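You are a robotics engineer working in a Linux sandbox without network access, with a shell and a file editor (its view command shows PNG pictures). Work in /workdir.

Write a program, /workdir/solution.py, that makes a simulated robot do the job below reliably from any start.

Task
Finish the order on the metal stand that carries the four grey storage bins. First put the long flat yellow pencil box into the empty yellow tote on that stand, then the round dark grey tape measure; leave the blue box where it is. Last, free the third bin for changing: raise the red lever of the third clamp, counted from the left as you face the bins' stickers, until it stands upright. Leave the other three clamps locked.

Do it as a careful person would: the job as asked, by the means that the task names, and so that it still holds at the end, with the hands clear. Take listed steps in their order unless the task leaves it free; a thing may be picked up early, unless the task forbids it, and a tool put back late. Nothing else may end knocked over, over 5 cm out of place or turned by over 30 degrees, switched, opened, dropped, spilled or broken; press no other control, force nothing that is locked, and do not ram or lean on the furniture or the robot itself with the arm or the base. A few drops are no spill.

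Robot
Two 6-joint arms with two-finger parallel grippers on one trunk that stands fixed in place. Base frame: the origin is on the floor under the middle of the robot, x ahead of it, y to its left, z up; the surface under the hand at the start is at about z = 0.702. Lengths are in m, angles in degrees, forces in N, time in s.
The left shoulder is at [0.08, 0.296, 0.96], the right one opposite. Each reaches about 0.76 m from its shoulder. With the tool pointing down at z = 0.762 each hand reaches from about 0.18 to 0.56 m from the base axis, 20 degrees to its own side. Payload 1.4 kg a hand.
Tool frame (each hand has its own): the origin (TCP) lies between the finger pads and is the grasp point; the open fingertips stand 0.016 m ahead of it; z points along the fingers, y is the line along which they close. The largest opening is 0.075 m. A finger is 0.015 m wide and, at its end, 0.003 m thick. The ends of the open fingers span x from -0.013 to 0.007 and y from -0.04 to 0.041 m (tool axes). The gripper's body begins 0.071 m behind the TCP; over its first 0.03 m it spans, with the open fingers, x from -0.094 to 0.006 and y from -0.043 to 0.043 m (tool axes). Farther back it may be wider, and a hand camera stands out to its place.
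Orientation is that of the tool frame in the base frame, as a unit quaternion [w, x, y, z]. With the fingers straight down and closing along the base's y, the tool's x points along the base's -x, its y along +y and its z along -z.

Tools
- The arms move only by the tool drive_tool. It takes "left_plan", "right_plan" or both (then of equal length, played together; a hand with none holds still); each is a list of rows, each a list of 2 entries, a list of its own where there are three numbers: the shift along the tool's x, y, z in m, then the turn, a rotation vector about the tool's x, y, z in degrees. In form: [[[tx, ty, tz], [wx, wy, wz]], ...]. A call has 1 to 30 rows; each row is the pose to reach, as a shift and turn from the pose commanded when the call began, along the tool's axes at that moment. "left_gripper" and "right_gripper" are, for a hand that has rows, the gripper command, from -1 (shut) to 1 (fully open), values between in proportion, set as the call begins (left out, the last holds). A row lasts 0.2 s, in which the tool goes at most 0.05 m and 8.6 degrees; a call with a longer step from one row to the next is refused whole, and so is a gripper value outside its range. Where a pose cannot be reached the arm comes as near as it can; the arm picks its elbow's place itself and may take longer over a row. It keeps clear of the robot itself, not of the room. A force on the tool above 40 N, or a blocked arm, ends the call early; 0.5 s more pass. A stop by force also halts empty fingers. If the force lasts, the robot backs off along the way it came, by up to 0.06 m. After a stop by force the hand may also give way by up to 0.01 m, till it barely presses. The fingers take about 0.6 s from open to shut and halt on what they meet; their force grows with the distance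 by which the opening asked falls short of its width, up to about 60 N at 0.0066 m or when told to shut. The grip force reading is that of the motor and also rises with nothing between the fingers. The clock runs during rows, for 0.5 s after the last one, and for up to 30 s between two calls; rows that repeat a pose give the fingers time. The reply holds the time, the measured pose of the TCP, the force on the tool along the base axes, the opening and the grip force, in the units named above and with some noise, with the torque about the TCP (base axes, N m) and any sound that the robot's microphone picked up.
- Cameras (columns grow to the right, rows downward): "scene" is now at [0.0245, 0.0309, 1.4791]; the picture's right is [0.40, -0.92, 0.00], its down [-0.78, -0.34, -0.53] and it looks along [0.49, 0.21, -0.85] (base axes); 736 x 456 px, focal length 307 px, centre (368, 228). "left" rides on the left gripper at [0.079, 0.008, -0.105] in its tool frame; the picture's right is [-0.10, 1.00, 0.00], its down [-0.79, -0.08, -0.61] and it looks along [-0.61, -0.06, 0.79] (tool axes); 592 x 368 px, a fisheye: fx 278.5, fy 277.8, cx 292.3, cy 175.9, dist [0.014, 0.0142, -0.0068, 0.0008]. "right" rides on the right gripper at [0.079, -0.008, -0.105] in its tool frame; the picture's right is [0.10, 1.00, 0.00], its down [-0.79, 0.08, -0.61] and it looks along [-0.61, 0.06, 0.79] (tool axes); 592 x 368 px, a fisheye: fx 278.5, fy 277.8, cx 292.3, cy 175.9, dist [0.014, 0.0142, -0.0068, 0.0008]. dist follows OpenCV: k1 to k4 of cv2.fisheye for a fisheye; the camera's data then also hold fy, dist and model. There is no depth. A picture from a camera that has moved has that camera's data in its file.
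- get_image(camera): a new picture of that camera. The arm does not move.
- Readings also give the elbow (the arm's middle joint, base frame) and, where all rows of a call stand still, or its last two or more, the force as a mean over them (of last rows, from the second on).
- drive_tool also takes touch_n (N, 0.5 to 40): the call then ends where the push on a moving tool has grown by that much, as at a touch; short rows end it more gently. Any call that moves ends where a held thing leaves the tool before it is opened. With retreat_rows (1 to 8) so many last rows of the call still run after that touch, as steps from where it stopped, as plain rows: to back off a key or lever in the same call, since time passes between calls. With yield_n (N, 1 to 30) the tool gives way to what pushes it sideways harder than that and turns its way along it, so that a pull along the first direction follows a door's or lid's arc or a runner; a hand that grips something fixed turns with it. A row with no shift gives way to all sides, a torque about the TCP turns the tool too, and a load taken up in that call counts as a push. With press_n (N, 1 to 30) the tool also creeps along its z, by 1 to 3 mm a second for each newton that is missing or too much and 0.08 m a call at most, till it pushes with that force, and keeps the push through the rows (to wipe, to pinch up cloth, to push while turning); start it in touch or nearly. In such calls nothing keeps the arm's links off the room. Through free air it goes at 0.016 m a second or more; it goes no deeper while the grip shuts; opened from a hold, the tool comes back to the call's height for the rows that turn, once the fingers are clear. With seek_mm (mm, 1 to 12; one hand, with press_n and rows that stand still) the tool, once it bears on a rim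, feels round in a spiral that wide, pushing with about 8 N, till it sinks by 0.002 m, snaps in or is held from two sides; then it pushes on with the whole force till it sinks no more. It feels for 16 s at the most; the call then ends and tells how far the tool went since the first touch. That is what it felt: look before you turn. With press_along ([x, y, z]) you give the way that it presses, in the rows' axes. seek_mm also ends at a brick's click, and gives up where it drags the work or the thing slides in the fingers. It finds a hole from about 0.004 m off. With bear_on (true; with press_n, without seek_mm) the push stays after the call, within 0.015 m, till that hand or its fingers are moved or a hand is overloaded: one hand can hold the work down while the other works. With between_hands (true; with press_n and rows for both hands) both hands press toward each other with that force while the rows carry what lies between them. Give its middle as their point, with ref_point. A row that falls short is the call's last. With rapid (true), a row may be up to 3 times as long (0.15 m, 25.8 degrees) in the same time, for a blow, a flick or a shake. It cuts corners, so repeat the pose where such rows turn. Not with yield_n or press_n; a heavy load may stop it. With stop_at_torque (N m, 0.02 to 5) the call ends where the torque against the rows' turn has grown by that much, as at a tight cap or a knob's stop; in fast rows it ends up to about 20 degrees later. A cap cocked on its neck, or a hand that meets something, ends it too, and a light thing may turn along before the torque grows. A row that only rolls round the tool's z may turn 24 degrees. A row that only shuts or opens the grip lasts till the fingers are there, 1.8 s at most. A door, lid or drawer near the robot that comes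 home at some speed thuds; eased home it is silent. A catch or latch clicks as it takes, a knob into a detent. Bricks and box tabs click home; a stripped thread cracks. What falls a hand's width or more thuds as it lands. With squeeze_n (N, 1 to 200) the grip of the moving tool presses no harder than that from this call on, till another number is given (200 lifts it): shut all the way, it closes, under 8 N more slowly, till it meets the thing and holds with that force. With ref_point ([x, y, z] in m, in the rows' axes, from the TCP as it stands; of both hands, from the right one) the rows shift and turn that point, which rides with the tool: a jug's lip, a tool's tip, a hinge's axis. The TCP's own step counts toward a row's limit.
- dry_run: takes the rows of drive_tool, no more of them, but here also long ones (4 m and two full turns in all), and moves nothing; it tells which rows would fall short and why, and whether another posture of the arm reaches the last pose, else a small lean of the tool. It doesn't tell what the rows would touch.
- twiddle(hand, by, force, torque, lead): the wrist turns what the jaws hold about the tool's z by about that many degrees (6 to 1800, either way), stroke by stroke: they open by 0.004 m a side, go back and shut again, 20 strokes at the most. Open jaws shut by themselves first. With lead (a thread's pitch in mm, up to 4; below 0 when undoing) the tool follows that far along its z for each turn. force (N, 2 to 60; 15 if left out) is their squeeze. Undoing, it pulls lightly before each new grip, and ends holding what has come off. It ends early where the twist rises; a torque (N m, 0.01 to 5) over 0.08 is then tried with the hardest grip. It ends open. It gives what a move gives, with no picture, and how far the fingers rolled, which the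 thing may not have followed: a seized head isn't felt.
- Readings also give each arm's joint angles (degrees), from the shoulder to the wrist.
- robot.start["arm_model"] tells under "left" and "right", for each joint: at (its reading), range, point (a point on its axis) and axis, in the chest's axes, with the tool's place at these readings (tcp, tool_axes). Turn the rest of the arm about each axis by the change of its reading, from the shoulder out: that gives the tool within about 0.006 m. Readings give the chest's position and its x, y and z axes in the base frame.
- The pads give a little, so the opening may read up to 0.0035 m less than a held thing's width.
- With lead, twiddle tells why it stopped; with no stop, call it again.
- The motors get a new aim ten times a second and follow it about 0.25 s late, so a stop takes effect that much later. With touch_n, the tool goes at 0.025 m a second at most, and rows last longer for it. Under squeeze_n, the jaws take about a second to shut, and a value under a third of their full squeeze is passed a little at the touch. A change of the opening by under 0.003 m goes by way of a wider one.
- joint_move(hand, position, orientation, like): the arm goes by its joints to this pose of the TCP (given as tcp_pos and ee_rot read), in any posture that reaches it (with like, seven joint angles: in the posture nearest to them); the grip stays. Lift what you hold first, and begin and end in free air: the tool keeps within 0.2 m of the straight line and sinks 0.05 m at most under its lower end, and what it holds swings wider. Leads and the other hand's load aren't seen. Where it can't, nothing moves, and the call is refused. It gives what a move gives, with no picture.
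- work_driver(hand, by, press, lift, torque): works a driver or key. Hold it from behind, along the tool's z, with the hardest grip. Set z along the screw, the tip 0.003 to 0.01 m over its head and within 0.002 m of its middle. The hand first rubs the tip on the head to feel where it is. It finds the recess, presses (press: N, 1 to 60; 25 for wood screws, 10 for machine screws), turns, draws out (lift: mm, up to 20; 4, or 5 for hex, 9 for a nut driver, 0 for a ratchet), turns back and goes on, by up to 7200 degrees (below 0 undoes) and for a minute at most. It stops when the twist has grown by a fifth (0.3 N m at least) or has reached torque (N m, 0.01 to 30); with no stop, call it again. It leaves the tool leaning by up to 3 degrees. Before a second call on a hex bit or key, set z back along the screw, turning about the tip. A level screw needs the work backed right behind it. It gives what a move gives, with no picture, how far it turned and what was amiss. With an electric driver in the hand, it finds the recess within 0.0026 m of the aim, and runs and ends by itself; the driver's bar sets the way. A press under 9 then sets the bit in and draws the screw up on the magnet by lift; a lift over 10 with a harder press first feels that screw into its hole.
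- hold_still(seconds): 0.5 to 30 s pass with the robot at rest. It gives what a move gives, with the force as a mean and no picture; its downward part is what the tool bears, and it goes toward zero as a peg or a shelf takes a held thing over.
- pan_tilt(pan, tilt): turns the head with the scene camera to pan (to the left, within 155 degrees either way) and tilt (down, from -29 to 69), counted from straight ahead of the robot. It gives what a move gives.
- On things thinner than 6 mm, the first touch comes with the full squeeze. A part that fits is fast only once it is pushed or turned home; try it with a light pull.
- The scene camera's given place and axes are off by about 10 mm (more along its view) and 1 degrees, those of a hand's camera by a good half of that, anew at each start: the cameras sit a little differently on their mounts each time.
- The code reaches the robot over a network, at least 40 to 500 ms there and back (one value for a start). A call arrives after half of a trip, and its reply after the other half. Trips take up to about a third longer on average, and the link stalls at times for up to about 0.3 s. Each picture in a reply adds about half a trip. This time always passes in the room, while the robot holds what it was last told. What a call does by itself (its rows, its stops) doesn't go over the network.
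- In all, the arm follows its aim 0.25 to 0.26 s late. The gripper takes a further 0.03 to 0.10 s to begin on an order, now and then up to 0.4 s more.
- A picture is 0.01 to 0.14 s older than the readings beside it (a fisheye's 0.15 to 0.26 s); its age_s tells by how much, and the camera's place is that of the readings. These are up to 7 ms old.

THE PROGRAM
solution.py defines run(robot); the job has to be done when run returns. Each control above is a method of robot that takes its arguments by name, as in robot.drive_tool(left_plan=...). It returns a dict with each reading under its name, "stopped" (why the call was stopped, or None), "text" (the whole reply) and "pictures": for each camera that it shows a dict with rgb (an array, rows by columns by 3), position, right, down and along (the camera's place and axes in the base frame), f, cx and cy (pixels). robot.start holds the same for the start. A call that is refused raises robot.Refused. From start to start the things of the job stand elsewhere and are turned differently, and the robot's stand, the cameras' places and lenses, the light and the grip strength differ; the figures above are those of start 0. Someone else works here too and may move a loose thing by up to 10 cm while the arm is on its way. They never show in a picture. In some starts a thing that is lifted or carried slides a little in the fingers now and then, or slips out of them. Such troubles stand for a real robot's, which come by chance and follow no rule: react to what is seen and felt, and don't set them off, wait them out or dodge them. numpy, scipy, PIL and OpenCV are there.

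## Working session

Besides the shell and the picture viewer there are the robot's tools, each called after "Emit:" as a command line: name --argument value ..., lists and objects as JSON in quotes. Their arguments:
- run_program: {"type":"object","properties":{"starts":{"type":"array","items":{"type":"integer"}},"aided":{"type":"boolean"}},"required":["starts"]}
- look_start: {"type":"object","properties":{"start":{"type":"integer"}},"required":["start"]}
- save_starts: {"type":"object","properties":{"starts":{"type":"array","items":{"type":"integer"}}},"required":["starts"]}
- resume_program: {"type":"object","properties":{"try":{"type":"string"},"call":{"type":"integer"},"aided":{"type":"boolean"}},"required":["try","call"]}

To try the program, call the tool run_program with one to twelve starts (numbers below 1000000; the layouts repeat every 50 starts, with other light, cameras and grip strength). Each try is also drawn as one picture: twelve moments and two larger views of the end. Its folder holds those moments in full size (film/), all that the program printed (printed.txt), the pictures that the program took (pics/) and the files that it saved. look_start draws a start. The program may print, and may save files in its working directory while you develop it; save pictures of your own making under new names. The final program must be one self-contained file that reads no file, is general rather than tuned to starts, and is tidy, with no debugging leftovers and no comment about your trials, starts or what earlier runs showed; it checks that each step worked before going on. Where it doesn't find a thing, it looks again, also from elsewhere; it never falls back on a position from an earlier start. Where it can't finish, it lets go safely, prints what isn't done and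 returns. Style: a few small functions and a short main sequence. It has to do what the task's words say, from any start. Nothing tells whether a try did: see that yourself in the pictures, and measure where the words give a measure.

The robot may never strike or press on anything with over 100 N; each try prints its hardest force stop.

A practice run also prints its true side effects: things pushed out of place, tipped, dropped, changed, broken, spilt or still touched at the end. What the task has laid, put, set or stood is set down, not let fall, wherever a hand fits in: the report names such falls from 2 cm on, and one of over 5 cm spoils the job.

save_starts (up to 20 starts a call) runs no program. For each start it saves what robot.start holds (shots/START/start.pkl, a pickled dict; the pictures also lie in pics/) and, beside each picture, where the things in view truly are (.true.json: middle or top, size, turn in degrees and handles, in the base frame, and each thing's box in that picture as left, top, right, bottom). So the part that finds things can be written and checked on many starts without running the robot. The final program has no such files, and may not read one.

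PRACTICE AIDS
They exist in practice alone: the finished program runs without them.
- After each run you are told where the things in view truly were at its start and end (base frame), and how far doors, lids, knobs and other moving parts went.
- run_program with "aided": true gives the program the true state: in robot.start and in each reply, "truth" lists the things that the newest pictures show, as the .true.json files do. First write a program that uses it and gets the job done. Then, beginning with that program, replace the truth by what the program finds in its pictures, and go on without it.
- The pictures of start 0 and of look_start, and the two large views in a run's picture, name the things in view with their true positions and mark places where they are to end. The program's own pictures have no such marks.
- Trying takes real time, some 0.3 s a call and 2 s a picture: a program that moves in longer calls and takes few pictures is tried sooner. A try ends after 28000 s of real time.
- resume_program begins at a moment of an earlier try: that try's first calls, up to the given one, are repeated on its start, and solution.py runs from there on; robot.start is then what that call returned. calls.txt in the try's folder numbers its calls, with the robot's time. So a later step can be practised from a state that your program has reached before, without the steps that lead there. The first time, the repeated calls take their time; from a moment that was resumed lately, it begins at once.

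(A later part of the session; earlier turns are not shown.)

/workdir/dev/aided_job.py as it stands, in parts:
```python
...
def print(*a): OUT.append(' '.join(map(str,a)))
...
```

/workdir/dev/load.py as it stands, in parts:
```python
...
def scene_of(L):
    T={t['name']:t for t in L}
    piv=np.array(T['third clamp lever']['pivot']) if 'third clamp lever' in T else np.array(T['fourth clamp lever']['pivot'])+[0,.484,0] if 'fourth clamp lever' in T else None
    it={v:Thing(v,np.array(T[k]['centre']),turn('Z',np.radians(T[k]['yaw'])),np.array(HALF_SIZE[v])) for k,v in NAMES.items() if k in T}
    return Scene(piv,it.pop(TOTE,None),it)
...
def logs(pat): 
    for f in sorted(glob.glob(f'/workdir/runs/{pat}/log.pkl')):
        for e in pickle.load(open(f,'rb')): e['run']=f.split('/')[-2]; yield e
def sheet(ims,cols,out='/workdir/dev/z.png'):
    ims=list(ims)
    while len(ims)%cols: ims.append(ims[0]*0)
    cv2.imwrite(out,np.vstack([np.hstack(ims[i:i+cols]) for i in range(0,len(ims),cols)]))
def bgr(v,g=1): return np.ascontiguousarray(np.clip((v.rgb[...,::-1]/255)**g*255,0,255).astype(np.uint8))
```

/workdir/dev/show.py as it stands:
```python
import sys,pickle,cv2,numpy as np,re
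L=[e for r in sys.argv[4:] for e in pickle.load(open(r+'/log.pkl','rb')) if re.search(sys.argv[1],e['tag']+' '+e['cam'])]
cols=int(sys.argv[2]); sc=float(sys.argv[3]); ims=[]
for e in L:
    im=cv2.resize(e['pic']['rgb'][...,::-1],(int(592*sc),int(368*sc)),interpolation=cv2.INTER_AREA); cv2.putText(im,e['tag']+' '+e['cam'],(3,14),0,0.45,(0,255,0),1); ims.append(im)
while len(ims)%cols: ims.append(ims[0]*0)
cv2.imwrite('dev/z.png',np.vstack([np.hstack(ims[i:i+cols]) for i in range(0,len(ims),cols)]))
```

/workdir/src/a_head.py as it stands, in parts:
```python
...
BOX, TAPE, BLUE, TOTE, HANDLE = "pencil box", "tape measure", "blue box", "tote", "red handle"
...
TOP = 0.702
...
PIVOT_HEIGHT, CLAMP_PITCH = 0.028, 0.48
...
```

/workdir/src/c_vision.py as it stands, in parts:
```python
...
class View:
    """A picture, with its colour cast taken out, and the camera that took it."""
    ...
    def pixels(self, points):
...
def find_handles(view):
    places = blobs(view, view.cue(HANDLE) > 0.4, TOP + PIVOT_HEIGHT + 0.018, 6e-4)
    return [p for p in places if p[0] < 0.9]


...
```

Emit:
run_program --starts '[2,3,4,5,6,7,9,10,11,12,13,16]' --aided true

```text
start 2: the program ran to its end; ended at 28 s after 22 calls; force stops 0; side effects: none; picture: runs/008_start2/film.png
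truly, at the start (base frame, m): pencil box middle [0.615, -0.345, 0.714], turned 162.0 degrees; spare tote middle [0.536, 0.115, 0.822], turned 37.0 degrees; tape measure middle [0.495, -0.181, 0.735], turned 75.0 degrees; third clamp lever middle [0.69, -0.122, 0.743], turned to -0.0 degrees (shut 0.0, open 100.0); stationery box middle [0.52, -0.494, 0.724], turned -90.0 degrees; second clamp lever middle [0.69, 0.354, 0.743], turned to -0.0 degrees (shut 0.0, open 100.0); fourth clamp lever middle [0.69, -0.606, 0.743], turned to -0.0 degrees (shut 0.0, open 100.0)
truly, at the end (base frame, m): pencil box middle [0.615, -0.345, 0.714], turned 162.0 degrees; spare tote middle [0.536, 0.115, 0.822], turned 37.0 degrees; tape measure middle [0.495, -0.181, 0.735], turned 75.0 degrees; third clamp lever middle [0.69, -0.122, 0.743], turned to -0.0 degrees (shut 0.0, open 100.0)
truly, parts that move: third clamp lever turns from 0 (shut) to 100 (open) degrees: -0 at the start, -0 to -0 on the way, -0 at the end; second clamp lever turns from 0 (shut) to 100 (open) degrees: -0 at the start, -0 to -0 on the way, -0 at the end; fourth clamp lever turns from 0 (shut) to 100 (open) degrees: -0 at the start, -0 to -0 on the way, -0 at the end

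start 3: the program ran to its end; ended at 31 s after 22 calls; force stops 0; side effects: none; picture: runs/008_start3/film.png
truly, at the start (base frame, m): pencil box middle [0.431, -0.2, 0.714], turned -5.0 degrees; spare tote middle [0.522, 0.158, 0.822], turned 5.0 degrees; tape measure middle [0.304, -0.044, 0.735], turned -144.0 degrees; third clamp lever middle [0.59, -0.072, 0.743], turned to -0.0 degrees (shut 0.0, open 100.0); stationery box middle [0.453, -0.37, 0.724], turned -90.0 degrees; second clamp lever middle [0.59, 0.404, 0.743], turned to -0.0 degrees (shut 0.0, open 100.0); fourth clamp lever middle [0.59, -0.556, 0.743], turned to -0.0 degrees (shut 0.0, open 100.0); second clamp plunger middle [0.697, 0.404, 0.73], slid to 0.0004 (shut -0.001, open 0.024); third clamp plunger middle [0.697, -0.072, 0.73], slid to 0.0004 (shut -0.001, open 0.024); third clamp tip middle [0.741, -0.072, 0.73], slid to 0.002 (shut 0.0, open 0.005)
truly, at the end (base frame, m): pencil box middle [0.431, -0.2, 0.714], turned -5.0 degrees; spare tote middle [0.522, 0.158, 0.822], turned 5.0 degrees; tape measure middle [0.304, -0.044, 0.735], turned -144.0 degrees; third clamp lever middle [0.59, -0.072, 0.743], turned to -0.0 degrees (shut 0.0, open 100.0)
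truly, parts that move: third clamp lever turns from 0 (shut) to 100 (open) degrees: -0 at the start, -0 to -0 on the way, -0 at the end; second clamp lever turns from 0 (shut) to 100 (open) degrees: -0 at the start, -0 to -0 on the way, -0 at the end; fourth clamp lever turns from 0 (shut) to 100 (open) degrees: -0 at the start, -0 to -0 on the way, -0 at the end; second clamp plunger slides from -1 (shut) to 24 (open) mm: 0.4 at the start, 0.4 to 0.4 on the way, 0.4 at the end; third clamp plunger slides from -1 (shut) to 24 (open) mm: 0.4 at the start, 0.4 to 0.4 on the way, 0.4 at the end; third clamp tip slides from 0 (shut) to 5 (open) mm: 2 at the start, 2 to 2 on the way, 2 at the end

start 4: the program ran to its end; ended at 24 s after 22 calls; force stops 0; side effects: none; picture: runs/008_start4/film.png
truly, at the start (base frame, m): pencil box middle [0.529, -0.245, 0.714], turned -174.0 degrees; spare tote middle [0.523, 0.088, 0.822], turned 85.0 degrees; tape measure middle [0.484, -0.12, 0.735], turned -159.0 degrees; third clamp lever middle [0.69, -0.072, 0.743], turned to -0.0 degrees (shut 0.0, open 100.0); stationery box middle [0.52, -0.418, 0.724], turned -90.0 degrees; second clamp lever middle [0.69, 0.404, 0.743], turned to -0.0 degrees (shut 0.0, open 100.0); fourth clamp lever middle [0.69, -0.556, 0.743], turned to -0.0 degrees (shut 0.0, open 100.0); second clamp plunger middle [0.797, 0.404, 0.73], slid to 0.0004 (shut -0.001, open 0.024)
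truly, at the end (base frame, m): pencil box middle [0.529, -0.245, 0.714], turned -174.0 degrees; spare tote middle [0.523, 0.088, 0.822], turned 85.0 degrees; tape measure middle [0.484, -0.12, 0.735], turned -159.0 degrees; third clamp lever middle [0.69, -0.072, 0.743], turned to -0.0 degrees (shut 0.0, open 100.0)
truly, parts that move: third clamp lever turns from 0 (shut) to 100 (open) degrees: -0 at the start, -0 to -0 on the way, -0 at the end; second clamp lever turns from 0 (shut) to 100 (open) degrees: -0 at the start, -0 to -0 on the way, -0 at the end; fourth clamp lever turns from 0 (shut) to 100 (open) degrees: -0 at the start, -0 to -0 on the way, -0 at the end; second clamp plunger slides from -1 (shut) to 24 (open) mm: 0.4 at the start, 0.4 to 0.4 on the way, 0.4 at the end

start 5: the program ran to its end; ended at 27 s after 22 calls; force stops 0; side effects: none; picture: runs/008_start5/film.png
truly, at the start (base frame, m): pencil box middle [0.568, -0.192, 0.714], turned 160.0 degrees; spare tote middle [0.542, 0.342, 0.822], turned 67.0 degrees; tape measure middle [0.437, -0.052, 0.735], turned -170.0 degrees; third clamp lever middle [0.64, -0.022, 0.743], turned to -0.0 degrees (shut 0.0, open 100.0); stationery box middle [0.51, -0.32, 0.724], turned -90.0 degrees; fourth clamp lever middle [0.64, -0.506, 0.743], turned to -0.0 degrees (shut 0.0, open 100.0); fourth clamp plunger middle [0.747, -0.506, 0.73], slid to 0.0004 (shut -0.001, open 0.024)
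truly, at the end (base frame, m): pencil box middle [0.568, -0.192, 0.714], turned 160.0 degrees; spare tote middle [0.542, 0.342, 0.822], turned 67.0 degrees; tape measure middle [0.437, -0.052, 0.735], turned -170.0 degrees; third clamp lever middle [0.64, -0.022, 0.743], turned to -0.0 degrees (shut 0.0, open 100.0)
truly, parts that move: third clamp lever turns from 0 (shut) to 100 (open) degrees: -0 at the start, -0 to -0 on the way, -0 at the end; fourth clamp lever turns from 0 (shut) to 100 (open) degrees: -0 at the start, -0 to -0 on the way, -0 at the end; fourth clamp plunger slides from -1 (shut) to 24 (open) mm: 0.4 at the start, 0.4 to 0.4 on the way, 0.4 at the end

start 6: the program ran to its end; ended at 25 s after 22 calls; force stops 0; side effects: none; picture: runs/008_start6/film.png
truly, at the start (base frame, m): pencil box middle [0.585, -0.074, 0.714], turned -67.0 degrees; spare tote middle [0.51, 0.178, 0.822], turned 93.0 degrees; tape measure middle [0.354, -0.011, 0.735], turned -44.0 degrees; third clamp lever middle [0.64, -0.022, 0.743], turned to -0.0 degrees (shut 0.0, open 100.0); stationery box middle [0.47, -0.286, 0.724], turned -90.0 degrees; fourth clamp lever middle [0.64, -0.506, 0.743], turned to -0.0 degrees (shut 0.0, open 100.0)
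truly, at the end (base frame, m): pencil box middle [0.585, -0.074, 0.714], turned -67.0 degrees; spare tote middle [0.51, 0.178, 0.822], turned 93.0 degrees; tape measure middle [0.354, -0.011, 0.735], turned -44.0 degrees; third clamp lever middle [0.64, -0.022, 0.743], turned to -0.0 degrees (shut 0.0, open 100.0)
truly, parts that move: third clamp lever turns from 0 (shut) to 100 (open) degrees: -0 at the start, -0 to -0 on the way, -0 at the end; fourth clamp lever turns from 0 (shut) to 100 (open) degrees: -0 at the start, -0 to -0 on the way, -0 at the end; second clamp lever turns from 0 (shut) to 100 (open) degrees: -0 at the start, -0 to -0 on the way, -0 at the end; fourth clamp plunger slides from -1 (shut) to 24 (open) mm: 0.4 at the start, 0.4 to 0.4 on the way, 0.4 at the end

start 7: the program ran to its end; ended at 25 s after 22 calls; force stops 0; side effects: none; picture: runs/008_start7/film.png
truly, at the start (base frame, m): pencil box middle [0.487, -0.16, 0.714], turned 55.0 degrees; spare tote middle [0.454, 0.273, 0.822], turned -2.0 degrees; tape measure middle [0.447, -0.024, 0.735], turned 153.0 degrees; third clamp lever middle [0.59, -0.022, 0.743], turned to -0.0 degrees (shut 0.0, open 100.0); stationery box middle [0.502, -0.32, 0.724], turned -90.0 degrees; fourth clamp lever middle [0.59, -0.506, 0.743], turned to -0.0 degrees (shut 0.0, open 100.0); third clamp plunger middle [0.697, -0.022, 0.73], slid to 0.0004 (shut -0.001, open 0.024)
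truly, at the end (base frame, m): pencil box middle [0.487, -0.16, 0.714], turned 55.0 degrees; spare tote middle [0.454, 0.273, 0.822], turned -2.0 degrees; tape measure middle [0.447, -0.024, 0.735], turned 153.0 degrees; third clamp lever middle [0.59, -0.022, 0.743], turned to -0.0 degrees (shut 0.0, open 100.0)
truly, parts that move: third clamp lever turns from 0 (shut) to 100 (open) degrees: -0 at the start, -0 to -0 on the way, -0 at the end; fourth clamp lever turns from 0 (shut) to 100 (open) degrees: -0 at the start, -0 to -0 on the way, -0 at the end; third clamp plunger slides from -1 (shut) to 24 (open) mm: 0.4 at the start, 0.4 to 0.4 on the way, 0.4 at the end; fourth clamp plunger slides from -1 (shut) to 24 (open) mm: 0.4 at the start, 0.4 to 0.4 on the way, 0.4 at the end; fourth clamp tip slides from 0 (shut) to 5 (open) mm: 2 at the start, 2 to 2 on the way, 2 at the end

start 9: the program ran to its end; ended at 27 s after 22 calls; force stops 0; side effects: none; picture: runs/008_start9/film.png
truly, at the start (base frame, m): pencil box middle [0.53, -0.188, 0.714], turned -164.0 degrees; spare tote middle [0.476, 0.196, 0.822], turned -17.0 degrees; tape measure middle [0.37, -0.126, 0.735], turned -132.0 degrees; third clamp lever middle [0.59, -0.072, 0.743], turned to -0.0 degrees (shut 0.0, open 100.0); stationery box middle [0.473, -0.37, 0.724], turned -90.0 degrees; fourth clamp lever middle [0.59, -0.556, 0.743], turned to -0.0 degrees (shut 0.0, open 100.0); third clamp plunger middle [0.697, -0.072, 0.73], slid to 0.0004 (shut -0.001, open 0.024); fourth clamp plunger middle [0.697, -0.556, 0.73], slid to 0.0004 (shut -0.001, open 0.024); third clamp tip middle [0.741, -0.072, 0.73], slid to 0.002 (shut 0.0, open 0.005)
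truly, at the end (base frame, m): pencil box middle [0.53, -0.188, 0.714], turned -164.0 degrees; spare tote middle [0.476, 0.196, 0.822], turned -17.0 degrees; tape measure middle [0.37, -0.126, 0.735], turned -132.0 degrees; third clamp lever middle [0.59, -0.072, 0.743], turned to -0.0 degrees (shut 0.0, open 100.0)
truly, parts that move: third clamp lever turns from 0 (shut) to 100 (open) degrees: -0 at the start, -0 to -0 on the way, -0 at the end; fourth clamp lever turns from 0 (shut) to 100 (open) degrees: -0 at the start, -0 to -0 on the way, -0 at the end; third clamp plunger slides from -1 (shut) to 24 (open) mm: 0.4 at the start, 0.4 to 0.4 on the way, 0.4 at the end; fourth clamp plunger slides from -1 (shut) to 24 (open) mm: 0.4 at the start, 0.4 to 0.4 on the way, 0.4 at the end; third clamp tip slides from 0 (shut) to 5 (open) mm: 2 at the start, 2 to 2 on the way, 2 at the end

start 10: the program ran to its end; ended at 25 s after 22 calls; force stops 0; side effects: none; picture: runs/008_start10/film.png
truly, at the start (base frame, m): pencil box middle [0.494, -0.314, 0.714], turned 23.0 degrees; spare tote middle [0.562, 0.13, 0.822], turned -13.0 degrees; tape measure middle [0.447, -0.157, 0.735], turned -14.0 degrees; third clamp lever middle [0.64, -0.072, 0.743], turned to -0.0 degrees (shut 0.0, open 100.0); stationery box middle [0.47, -0.464, 0.724], turned -90.0 degrees; second clamp lever middle [0.64, 0.404, 0.743], turned to -0.0 degrees (shut 0.0, open 100.0); fourth clamp lever middle [0.64, -0.556, 0.743], turned to -0.0 degrees (shut 0.0, open 100.0)
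truly, at the end (base frame, m): pencil box middle [0.494, -0.314, 0.714], turned 23.0 degrees; spare tote middle [0.562, 0.13, 0.822], turned -13.0 degrees; tape measure middle [0.447, -0.157, 0.735], turned -14.0 degrees; third clamp lever middle [0.64, -0.072, 0.743], turned to -0.0 degrees (shut 0.0, open 100.0); stationery box middle [0.47, -0.464, 0.724], turned -90.0 degrees
truly, parts that move: third clamp lever turns from 0 (shut) to 100 (open) degrees: -0 at the start, -0 to -0 on the way, -0 at the end; second clamp lever turns from 0 (shut) to 100 (open) degrees: -0 at the start, -0 to -0 on the way, -0 at the end; fourth clamp lever turns from 0 (shut) to 100 (open) degrees: -0 at the start, -0 to -0 on the way, -0 at the end

start 11: the program ran to its end; ended at 34 s after 22 calls; force stops 0; side effects: none; picture: runs/008_start11/film.png
truly, at the start (base frame, m): pencil box middle [0.557, -0.208, 0.714], turned -96.0 degrees; spare tote middle [0.551, 0.175, 0.822], turned 54.0 degrees; tape measure middle [0.447, -0.138, 0.735], turned 167.0 degrees; third clamp lever middle [0.64, -0.072, 0.743], turned to -0.0 degrees (shut 0.0, open 100.0); stationery box middle [0.555, -0.37, 0.724], turned -90.0 degrees; fourth clamp lever middle [0.64, -0.556, 0.743], turned to -0.0 degrees (shut 0.0, open 100.0); second clamp lever middle [0.64, 0.404, 0.743], turned to -0.0 degrees (shut 0.0, open 100.0); third clamp plunger middle [0.747, -0.072, 0.73], slid to 0.0004 (shut -0.001, open 0.024)
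truly, at the end (base frame, m): pencil box middle [0.557, -0.208, 0.714], turned -96.0 degrees; spare tote middle [0.551, 0.175, 0.822], turned 54.0 degrees; tape measure middle [0.447, -0.138, 0.735], turned 167.0 degrees; third clamp lever middle [0.64, -0.072, 0.743], turned to -0.0 degrees (shut 0.0, open 100.0)
truly, parts that move: third clamp lever turns from 0 (shut) to 100 (open) degrees: -0 at the start, -0 to -0 on the way, -0 at the end; fourth clamp lever turns from 0 (shut) to 100 (open) degrees: -0 at the start, -0 to -0 on the way, -0 at the end; second clamp lever turns from 0 (shut) to 100 (open) degrees: -0 at the start, -0 to -0 on the way, -0 at the end; third clamp plunger slides from -1 (shut) to 24 (open) mm: 0.4 at the start, 0.4 to 0.4 on the way, 0.4 at the end

start 12: the program ran to its end; ended at 25 s after 22 calls; force stops 0; side effects: none; picture: runs/008_start12/film.png
truly, at the start (base frame, m): pencil box middle [0.549, -0.241, 0.714], turned -156.0 degrees; spare tote middle [0.533, 0.21, 0.822], turned 163.0 degrees; tape measure middle [0.469, -0.112, 0.735], turned 72.0 degrees; third clamp lever middle [0.69, -0.072, 0.743], turned to -0.0 degrees (shut 0.0, open 100.0); stationery box middle [0.47, -0.37, 0.724], turned -90.0 degrees; fourth clamp lever middle [0.69, -0.556, 0.743], turned to -0.0 degrees (shut 0.0, open 100.0)
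truly, at the end (base frame, m): pencil box middle [0.549, -0.241, 0.714], turned -156.0 degrees; spare tote middle [0.533, 0.21, 0.822], turned 163.0 degrees; tape measure middle [0.469, -0.112, 0.735], turned 72.0 degrees; third clamp lever middle [0.69, -0.072, 0.743], turned to -0.0 degrees (shut 0.0, open 100.0)
truly, parts that move: third clamp lever turns from 0 (shut) to 100 (open) degrees: -0 at the start, -0 to -0 on the way, -0 at the end; fourth clamp lever turns from 0 (shut) to 100 (open) degrees: -0 at the start, -0 to -0 on the way, -0 at the end

start 13: the program ran to its end; ended at 28 s after 22 calls; force stops 0; side effects: none; picture: runs/008_start13/film.png
truly, at the start (base frame, m): pencil box middle [0.524, -0.172, 0.714], turned -162.0 degrees; spare tote middle [0.527, 0.299, 0.822], turned 57.0 degrees; tape measure middle [0.394, -0.057, 0.735], turned -70.0 degrees; third clamp lever middle [0.64, -0.072, 0.743], turned to -0.0 degrees (shut 0.0, open 100.0); stationery box middle [0.47, -0.315, 0.724], turned -90.0 degrees; second clamp tip middle [0.791, 0.404, 0.73], slid to 0.002 (shut 0.0, open 0.005); fourth clamp lever middle [0.64, -0.556, 0.743], turned to -0.0 degrees (shut 0.0, open 100.0); third clamp plunger middle [0.747, -0.072, 0.73], slid to 0.0004 (shut -0.001, open 0.024)
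truly, at the end (base frame, m): pencil box middle [0.524, -0.172, 0.714], turned -162.0 degrees; spare tote middle [0.527, 0.299, 0.822], turned 57.0 degrees; tape measure middle [0.394, -0.057, 0.735], turned -70.0 degrees; third clamp lever middle [0.64, -0.072, 0.743], turned to -0.0 degrees (shut 0.0, open 100.0)
truly, parts that move: third clamp lever turns from 0 (shut) to 100 (open) degrees: -0 at the start, -0 to -0 on the way, -0 at the end; second clamp tip slides from 0 (shut) to 5 (open) mm: 2 at the start, 2 to 2 on the way, 2 at the end; fourth clamp lever turns from 0 (shut) to 100 (open) degrees: -0 at the start, -0 to -0 on the way, -0 at the end; third clamp plunger slides from -1 (shut) to 24 (open) mm: 0.4 at the start, 0.4 to 0.4 on the way, 0.4 at the end

start 16: the program ran to its end; ended at 29 s after 22 calls; force stops 0; side effects: none; picture: runs/008_start16/film.png
truly, at the start (base frame, m): pencil box middle [0.631, -0.158, 0.714], turned -80.0 degrees; spare tote middle [0.627, 0.17, 0.822], turned -175.0 degrees; tape measure middle [0.499, -0.264, 0.735], turned 125.0 degrees; third clamp lever middle [0.69, -0.022, 0.743], turned to -0.0 degrees (shut 0.0, open 100.0); stationery box middle [0.52, -0.395, 0.724], turned -90.0 degrees; fourth clamp lever middle [0.69, -0.506, 0.743], turned to -0.0 degrees (shut 0.0, open 100.0); second clamp lever middle [0.69, 0.454, 0.743], turned to -0.0 degrees (shut 0.0, open 100.0)
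truly, at the end (base frame, m): pencil box middle [0.631, -0.158, 0.714], turned -80.0 degrees; spare tote middle [0.627, 0.17, 0.822], turned -175.0 degrees; tape measure middle [0.499, -0.264, 0.735], turned 125.0 degrees; third clamp lever middle [0.69, -0.022, 0.743], turned to -0.0 degrees (shut 0.0, open 100.0)
truly, parts that move: third clamp lever turns from 0 (shut) to 100 (open) degrees: -0 at the start, -0 to -0 on the way, -0 at the end; fourth clamp lever turns from 0 (shut) to 100 (open) degrees: -0 at the start, -0 to -0 on the way, -0 at the end; second clamp lever turns from 0 (shut) to 100 (open) degrees: -0 at the start, -0 to -0 on the way, -0 at the end
```

```bash
cd /workdir && python3 dev/show.py 'sweep|parked' 3 1.0 runs/008_start5 runs/008_start16 && cat > dev/t8.py <<'E'
exec(open('dev/load.py').read())
from collections import defaultdict
D=defaultdict(list)
for e in logs('008*'):
    if e['cam']=='scene': D[e['run']].append(e)
for r,L in D.items():
    T=scene_of(L[-1]['T'].values()); print(r,T.pivot, [k for k in L[-1]['T'] if 'first' in k])
    if r[-2:] in('t5','16'):
      for e in L:
        v=View(e['pic']); print('  ',v.place,e['last'].get('head pan, tilt'),[ (p-T.pivot)[:2].round(3).tolist() for p in sorted(find_handles(v),key=lambda p:p[1])])
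print(L[-1]['pic'].keys())
E
python3 dev/t8.py
```

```text
008_start10 [ 0.7   -0.072  0.73 ] []
008_start11 [ 0.7   -0.072  0.73 ] []
008_start12 [ 0.75  -0.072  0.73 ] []
008_start13 [ 0.7   -0.072  0.73 ] []
008_start16 [ 0.75  -0.022  0.73 ] []
   [-0.061  0.085  1.491] [99.9, 50.0] [[-0.093, 0.457], [-0.1, 0.91]]
   [-0.008  0.055  1.47 ] [54.9, 65.1] [[-0.115, 0.447], [-0.123, 0.89]]
   [0.058 0.018 1.533] [9.9, 25.0] [[-0.096, -0.472], [-0.105, 0.459], [-0.101, 0.908]]
   [ 0.004 -0.05   1.474] [-44.9, 62.0] [[-0.118, -0.451], [-0.115, 0.007]]
   [-0.053 -0.084  1.488] [-94.9, 51.9] [[-0.106, -0.456]]
   [0.038 0.007 1.488] [5.1, 51.9] [[-0.108, -0.465], [-0.118, 0.9]]
008_start2 [ 0.75  -0.122  0.73 ] []
008_start3 [ 0.65  -0.072  0.73 ] []
008_start4 [ 0.75  -0.072  0.73 ] []
008_start5 [ 0.7   -0.022  0.73 ] []
   [-0.061  0.086  1.489] [99.9, 50.0] [[-0.134, 0.961]]
   [-0.007  0.055  1.469] [55.1, 65.1] [[-0.103, -0.42], [-0.104, 0.042], [-0.114, 0.971]]
   [0.058 0.018 1.533] [10.0, 25.0] [[-0.043, -0.451], [-0.053, 0.031], [-0.077, 0.982]]
   [ 0.005 -0.051  1.474] [-45.0, 61.9] [[-0.048, -0.46], [-0.055, 0.014]]
   [-0.053 -0.085  1.487] [-95.0, 51.9] [[-0.052, -0.488]]
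   [0.038 0.007 1.487] [5.1, 51.9] [[-0.061, -0.435], [-0.064, 0.035], [-0.078, 0.986]]
008_start6 [ 0.7   -0.022  0.73 ] []
008_start7 [ 0.65  -0.022  0.73 ] []
008_start9 [ 0.65  -0.072  0.73 ] []
dict_keys(['position', 'right', 'down', 'along', 'f', 'cx', 'cy', 'age_s', 'rgb'])
```

View /workdir/dev/z.png

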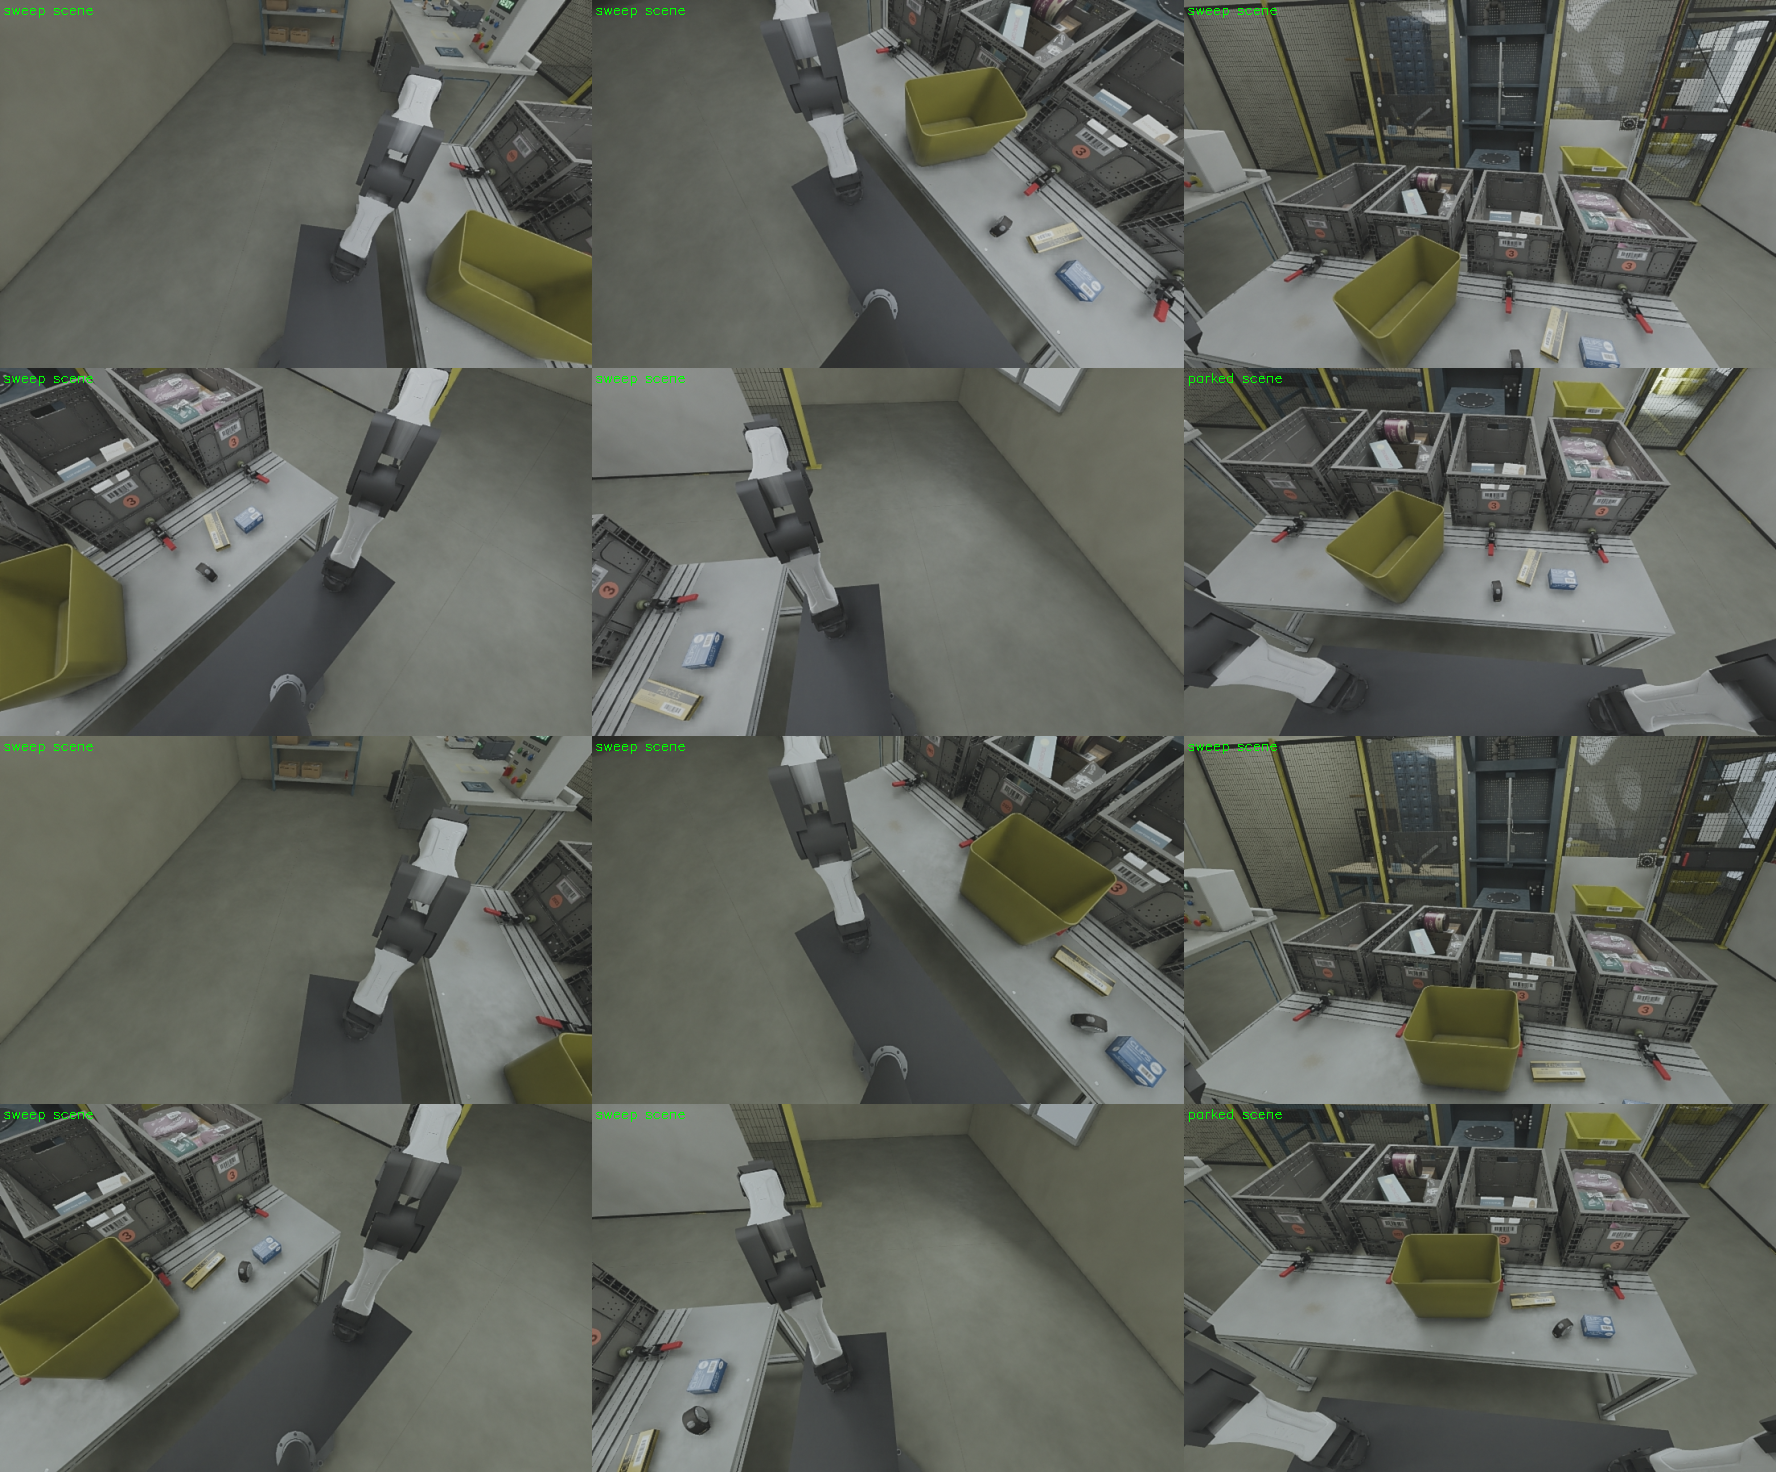

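```bash
cd /workdir && cat > dev/t8.py <<'E'
exec(open('dev/load.py').read())
from collections import defaultdict
import copy
D=defaultdict(list)
for e in logs('008*'):
    if e['cam']=='scene': D[e['run']].append(e)
OFF=np.array([.94,.476,0,-.484]); HZ=TOP+PIVOT_HEIGHT+.018
def mounted(v,m):
    w=copy.copy(v); w.place=v.place+v.axes@m[:3]; w.axes=v.axes@cv2.Rodrigues(m[3:6])[0]; w.focal=v.focal*(1+m[6]); return w
for fs in (1e-5,.02):
  print('focal doubt',fs)
  for r,L in D.items():
    T=scene_of(L[-1]['T'].values()); obs=[]
    for e in L:
        v=View(e['pic'])
        for p in find_handles(v):
            k=np.abs(p[1]-T.pivot[1]-OFF).argmin()
            if k in(0,3) and abs(p[0]-T.pivot[0]+.08)<.1: obs.append((v,k,v.pixels(p)))
    def res(x):
        P={0:np.r_[x[7:9],HZ],3:np.r_[x[9:11],HZ]}
        return np.r_[np.concatenate([mounted(v,x).pixels(P[k])-u for v,k,u in obs]),.3*x[:7]/[.01,.01,.02,.02,.02,.02,fs]]
    x=least_squares(res,np.r_[np.zeros(7),T.pivot[:2]+[-.08,.94],T.pivot[:2]+[-.08,-.484]]); m=x.x
    print(r,len(obs),'rms %.2f'%np.sqrt(np.mean(x.fun**2)),(m[:3]*1000).round(),np.degrees(m[3:6]).round(1),m[6].round(3),((m[7:9]-T.pivot[:2])*1000).round(),((m[9:]-T.pivot[:2])*1000).round())
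E
python3 dev/t8.py
```

```text
focal doubt 1e-05
008_start10 8 rms 0.23 [-14. -10.   1.] [-0.3 -1.   1.5] 0.0 [-77. 956.] [ -73. -483.]
008_start11 8 rms 0.06 [ 1. -0.  6.] [-0.2  0.5  0.4] -0.0 [-76. 950.] [ -78. -485.]
008_start12 8 rms 0.08 [1. 4. 8.] [-0.  -0.5  0.2] 0.0 [-77. 950.] [ -77. -484.]
008_start13 7 rms 0.08 [ 5. -4.  4.] [ 0.5  0.7 -0.2] 0.0 [-78. 951.] [ -77. -480.]
008_start16 8 rms 0.12 [  5.  -7. -20.] [ 1.2 -0.3  0.3] -0.0 [-75. 949.] [ -76. -483.]
008_start2 8 rms 0.10 [ 3. -1.  7.] [ 0.2 -0.1  0.6] -0.0 [-76. 951.] [ -79. -483.]
008_start3 7 rms 0.15 [ 7.  2. 15.] [-0.4  0.5  0.2] 0.0 [-77. 950.] [ -78. -483.]
008_start4 8 rms 0.12 [-0. -7. -7.] [-0.8  1.4 -0.3] -0.0 [-74. 950.] [ -76. -484.]
008_start5 9 rms 0.18 [ 10.   8. -22.] [-0.1  1.4  0.6] 0.0 [-77. 949.] [ -78. -482.]
008_start6 8 rms 0.61 [ -3.  -7. -25.] [-0.2 -0.3 -0. ] 0.0 [-76. 968.] [ -60. -487.]
008_start7 9 rms 0.56 [ -6. -22. -29.] [-0.4  0.9 -1.8] 0.0 [-71. 965.] [ -63. -490.]
008_start9 7 rms 0.53 [ 9. 11. 24.] [-0.1  0.1 -0.4] 0.0 [-78. 946.] [ -82. -481.]
focal doubt 0.02
008_start10 8 rms 0.19 [-13.  -8. -11.] [-0.2 -1.   1.6] 0.013 [-75. 954.] [ -75. -484.]
008_start11 8 rms 0.06 [ 1. -0.  6.] [-0.2  0.5  0.4] -0.0 [-76. 950.] [ -78. -485.]
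008_start12 8 rms 0.07 [2. 4. 5.] [ 0.  -0.5  0.2] 0.004 [-76. 950.] [ -77. -484.]
008_start13 7 rms 0.07 [ 5. -4.  1.] [ 0.5  0.7 -0.2] 0.003 [-77. 952.] [ -77. -481.]
008_start16 8 rms 0.11 [  5.  -7. -17.] [ 1.2 -0.3  0.3] -0.003 [-75. 950.] [ -76. -483.]
008_start2 8 rms 0.10 [ 2. -1. 10.] [ 0.2 -0.2  0.6] -0.004 [-77. 952.] [ -78. -483.]
008_start3 7 rms 0.09 [ 6.  2. -2.] [-0.3  0.5  0.2] 0.017 [-76. 952.] [ -76. -484.]
008_start4 8 rms 0.12 [-0. -7. -5.] [-0.8  1.4 -0.3] -0.002 [-74. 950.] [ -76. -483.]
008_start5 9 rms 0.17 [ 11.   9. -26.] [-0.1  1.3  0.6] 0.005 [-76. 950.] [ -77. -482.]
008_start6 8 rms 0.40 [  0.  -0. -59.] [ 0.2 -0.3  0.1] 0.037 [-72. 964.] [ -63. -490.]
008_start7 9 rms 0.45 [ -1. -19. -52.] [-0.   0.6 -1.8] 0.024 [-69. 969.] [ -60. -493.]
008_start9 7 rms 0.33 [  7.  11. -28.] [ 0.2  0.3 -0.4] 0.052 [-73. 952.] [ -75. -487.]
```

```bash
cd /workdir && cat > dev/t9.py <<'E'
exec(open('dev/load.py').read())
ims=[];prev=None
for e in logs('00[678]*'):
    if e['tag']!='parked' or e['run']==prev: continue
    prev=e['run']; v=View(e['pic']); T=scene_of(e['T'].values())
    u=v.pixels((T.items[BOX].p+T.items[TAPE].p)/2).astype(int); im=bgr(v)[u[1]-55:u[1]+55,u[0]-65:u[0]+65]
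    im=cv2.resize(im,None,fx=3,fy=3,interpolation=cv2.INTER_CUBIC); cv2.putText(im,e['run'],(3,14),0,0.45,(0,255,0),1); ims.append(im)
sheet(ims,5)
for e in logs('008_start[679]'):
    if e['cam']=='scene': v=View(e['pic']); print(e['run'],[v.pixels(p).round().tolist() for p in find_handles(v)])
E
python3 dev/t9.py
```

```text
008_start6 [[706.0, 357.0], [635.0, 202.0]]
008_start6 [[606.0, 239.0], [371.0, 25.0], [468.0, 113.0]]
008_start6 [[98.0, 366.0], [423.0, 418.0], [247.0, 390.0], [634.0, 445.0]]
008_start6 [[187.0, 215.0], [329.0, 116.0]]
008_start6 [[78.0, 296.0]]
008_start6 [[79.0, 206.0], [573.0, 237.0], [233.0, 215.0], [396.0, 226.0]]
008_start7 [[577.0, 215.0]]
008_start7 [[726.0, 436.0], [362.0, 61.0], [554.0, 257.0]]
008_start7 [[111.0, 356.0], [405.0, 412.0], [594.0, 444.0]]
008_start7 [[216.0, 226.0], [343.0, 142.0]]
008_start7 [[127.0, 282.0]]
008_start7 [[102.0, 213.0], [541.0, 256.0], [387.0, 241.0]]
008_start9 [[649.0, 213.0]]
008_start9 [[366.0, 14.0], [635.0, 274.0]]
008_start9 [[56.0, 397.0]]
008_start9 [[348.0, 99.0], [191.0, 208.0]]
008_start9 [[66.0, 278.0]]
008_start9 [[42.0, 212.0], [619.0, 256.0], [416.0, 241.0]]
```

View /workdir/dev/z.png

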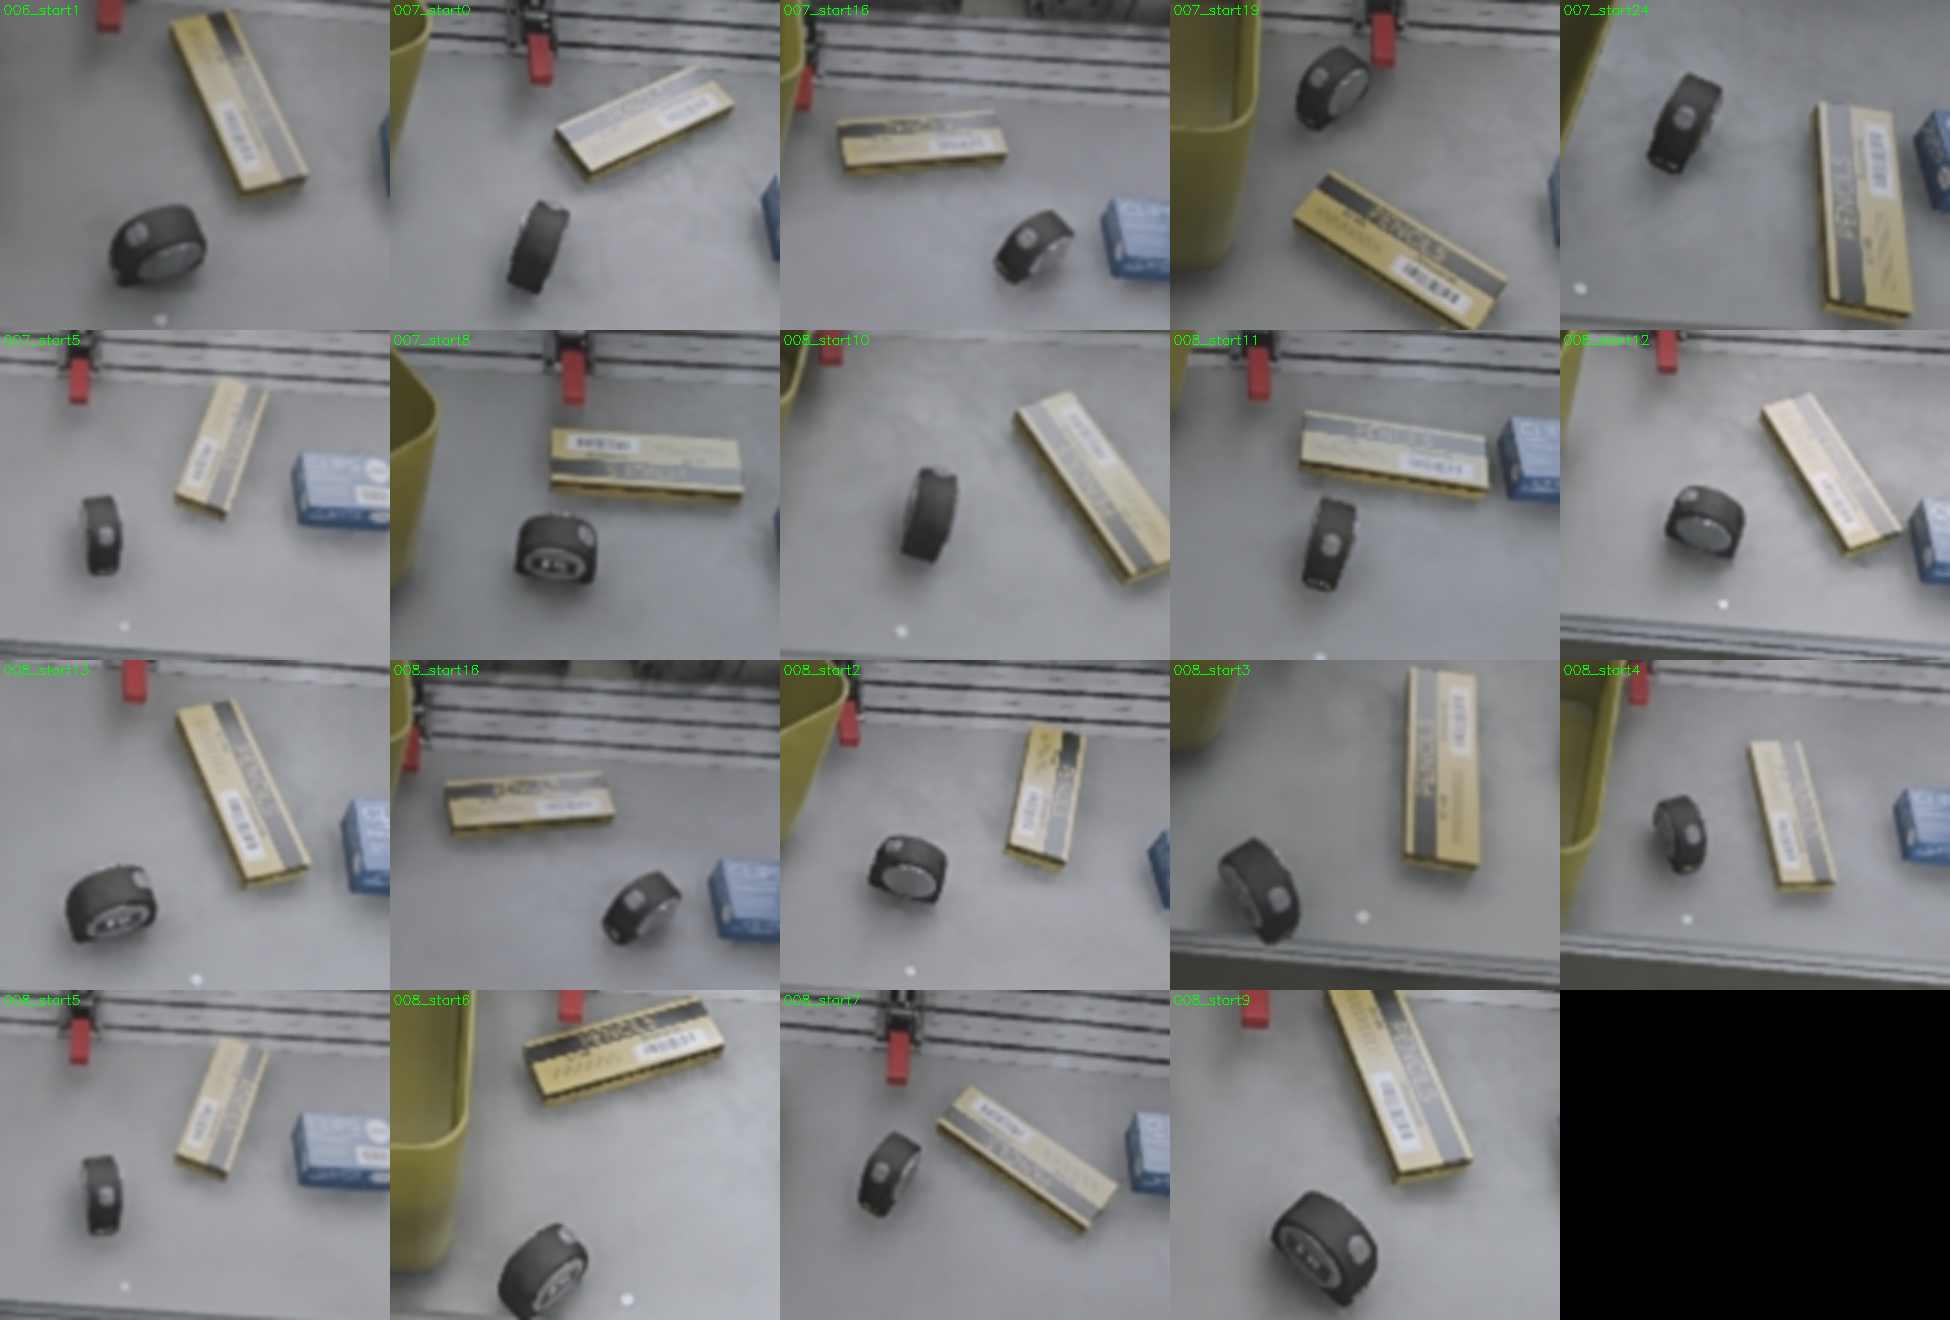

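```bash
cd /workdir && python3 dev/show.py '^(near|over|laid|lever far|lever up).* (left|right)' 5 0.65 runs/007_start19 runs/007_start24
```

```text
(no output)
```

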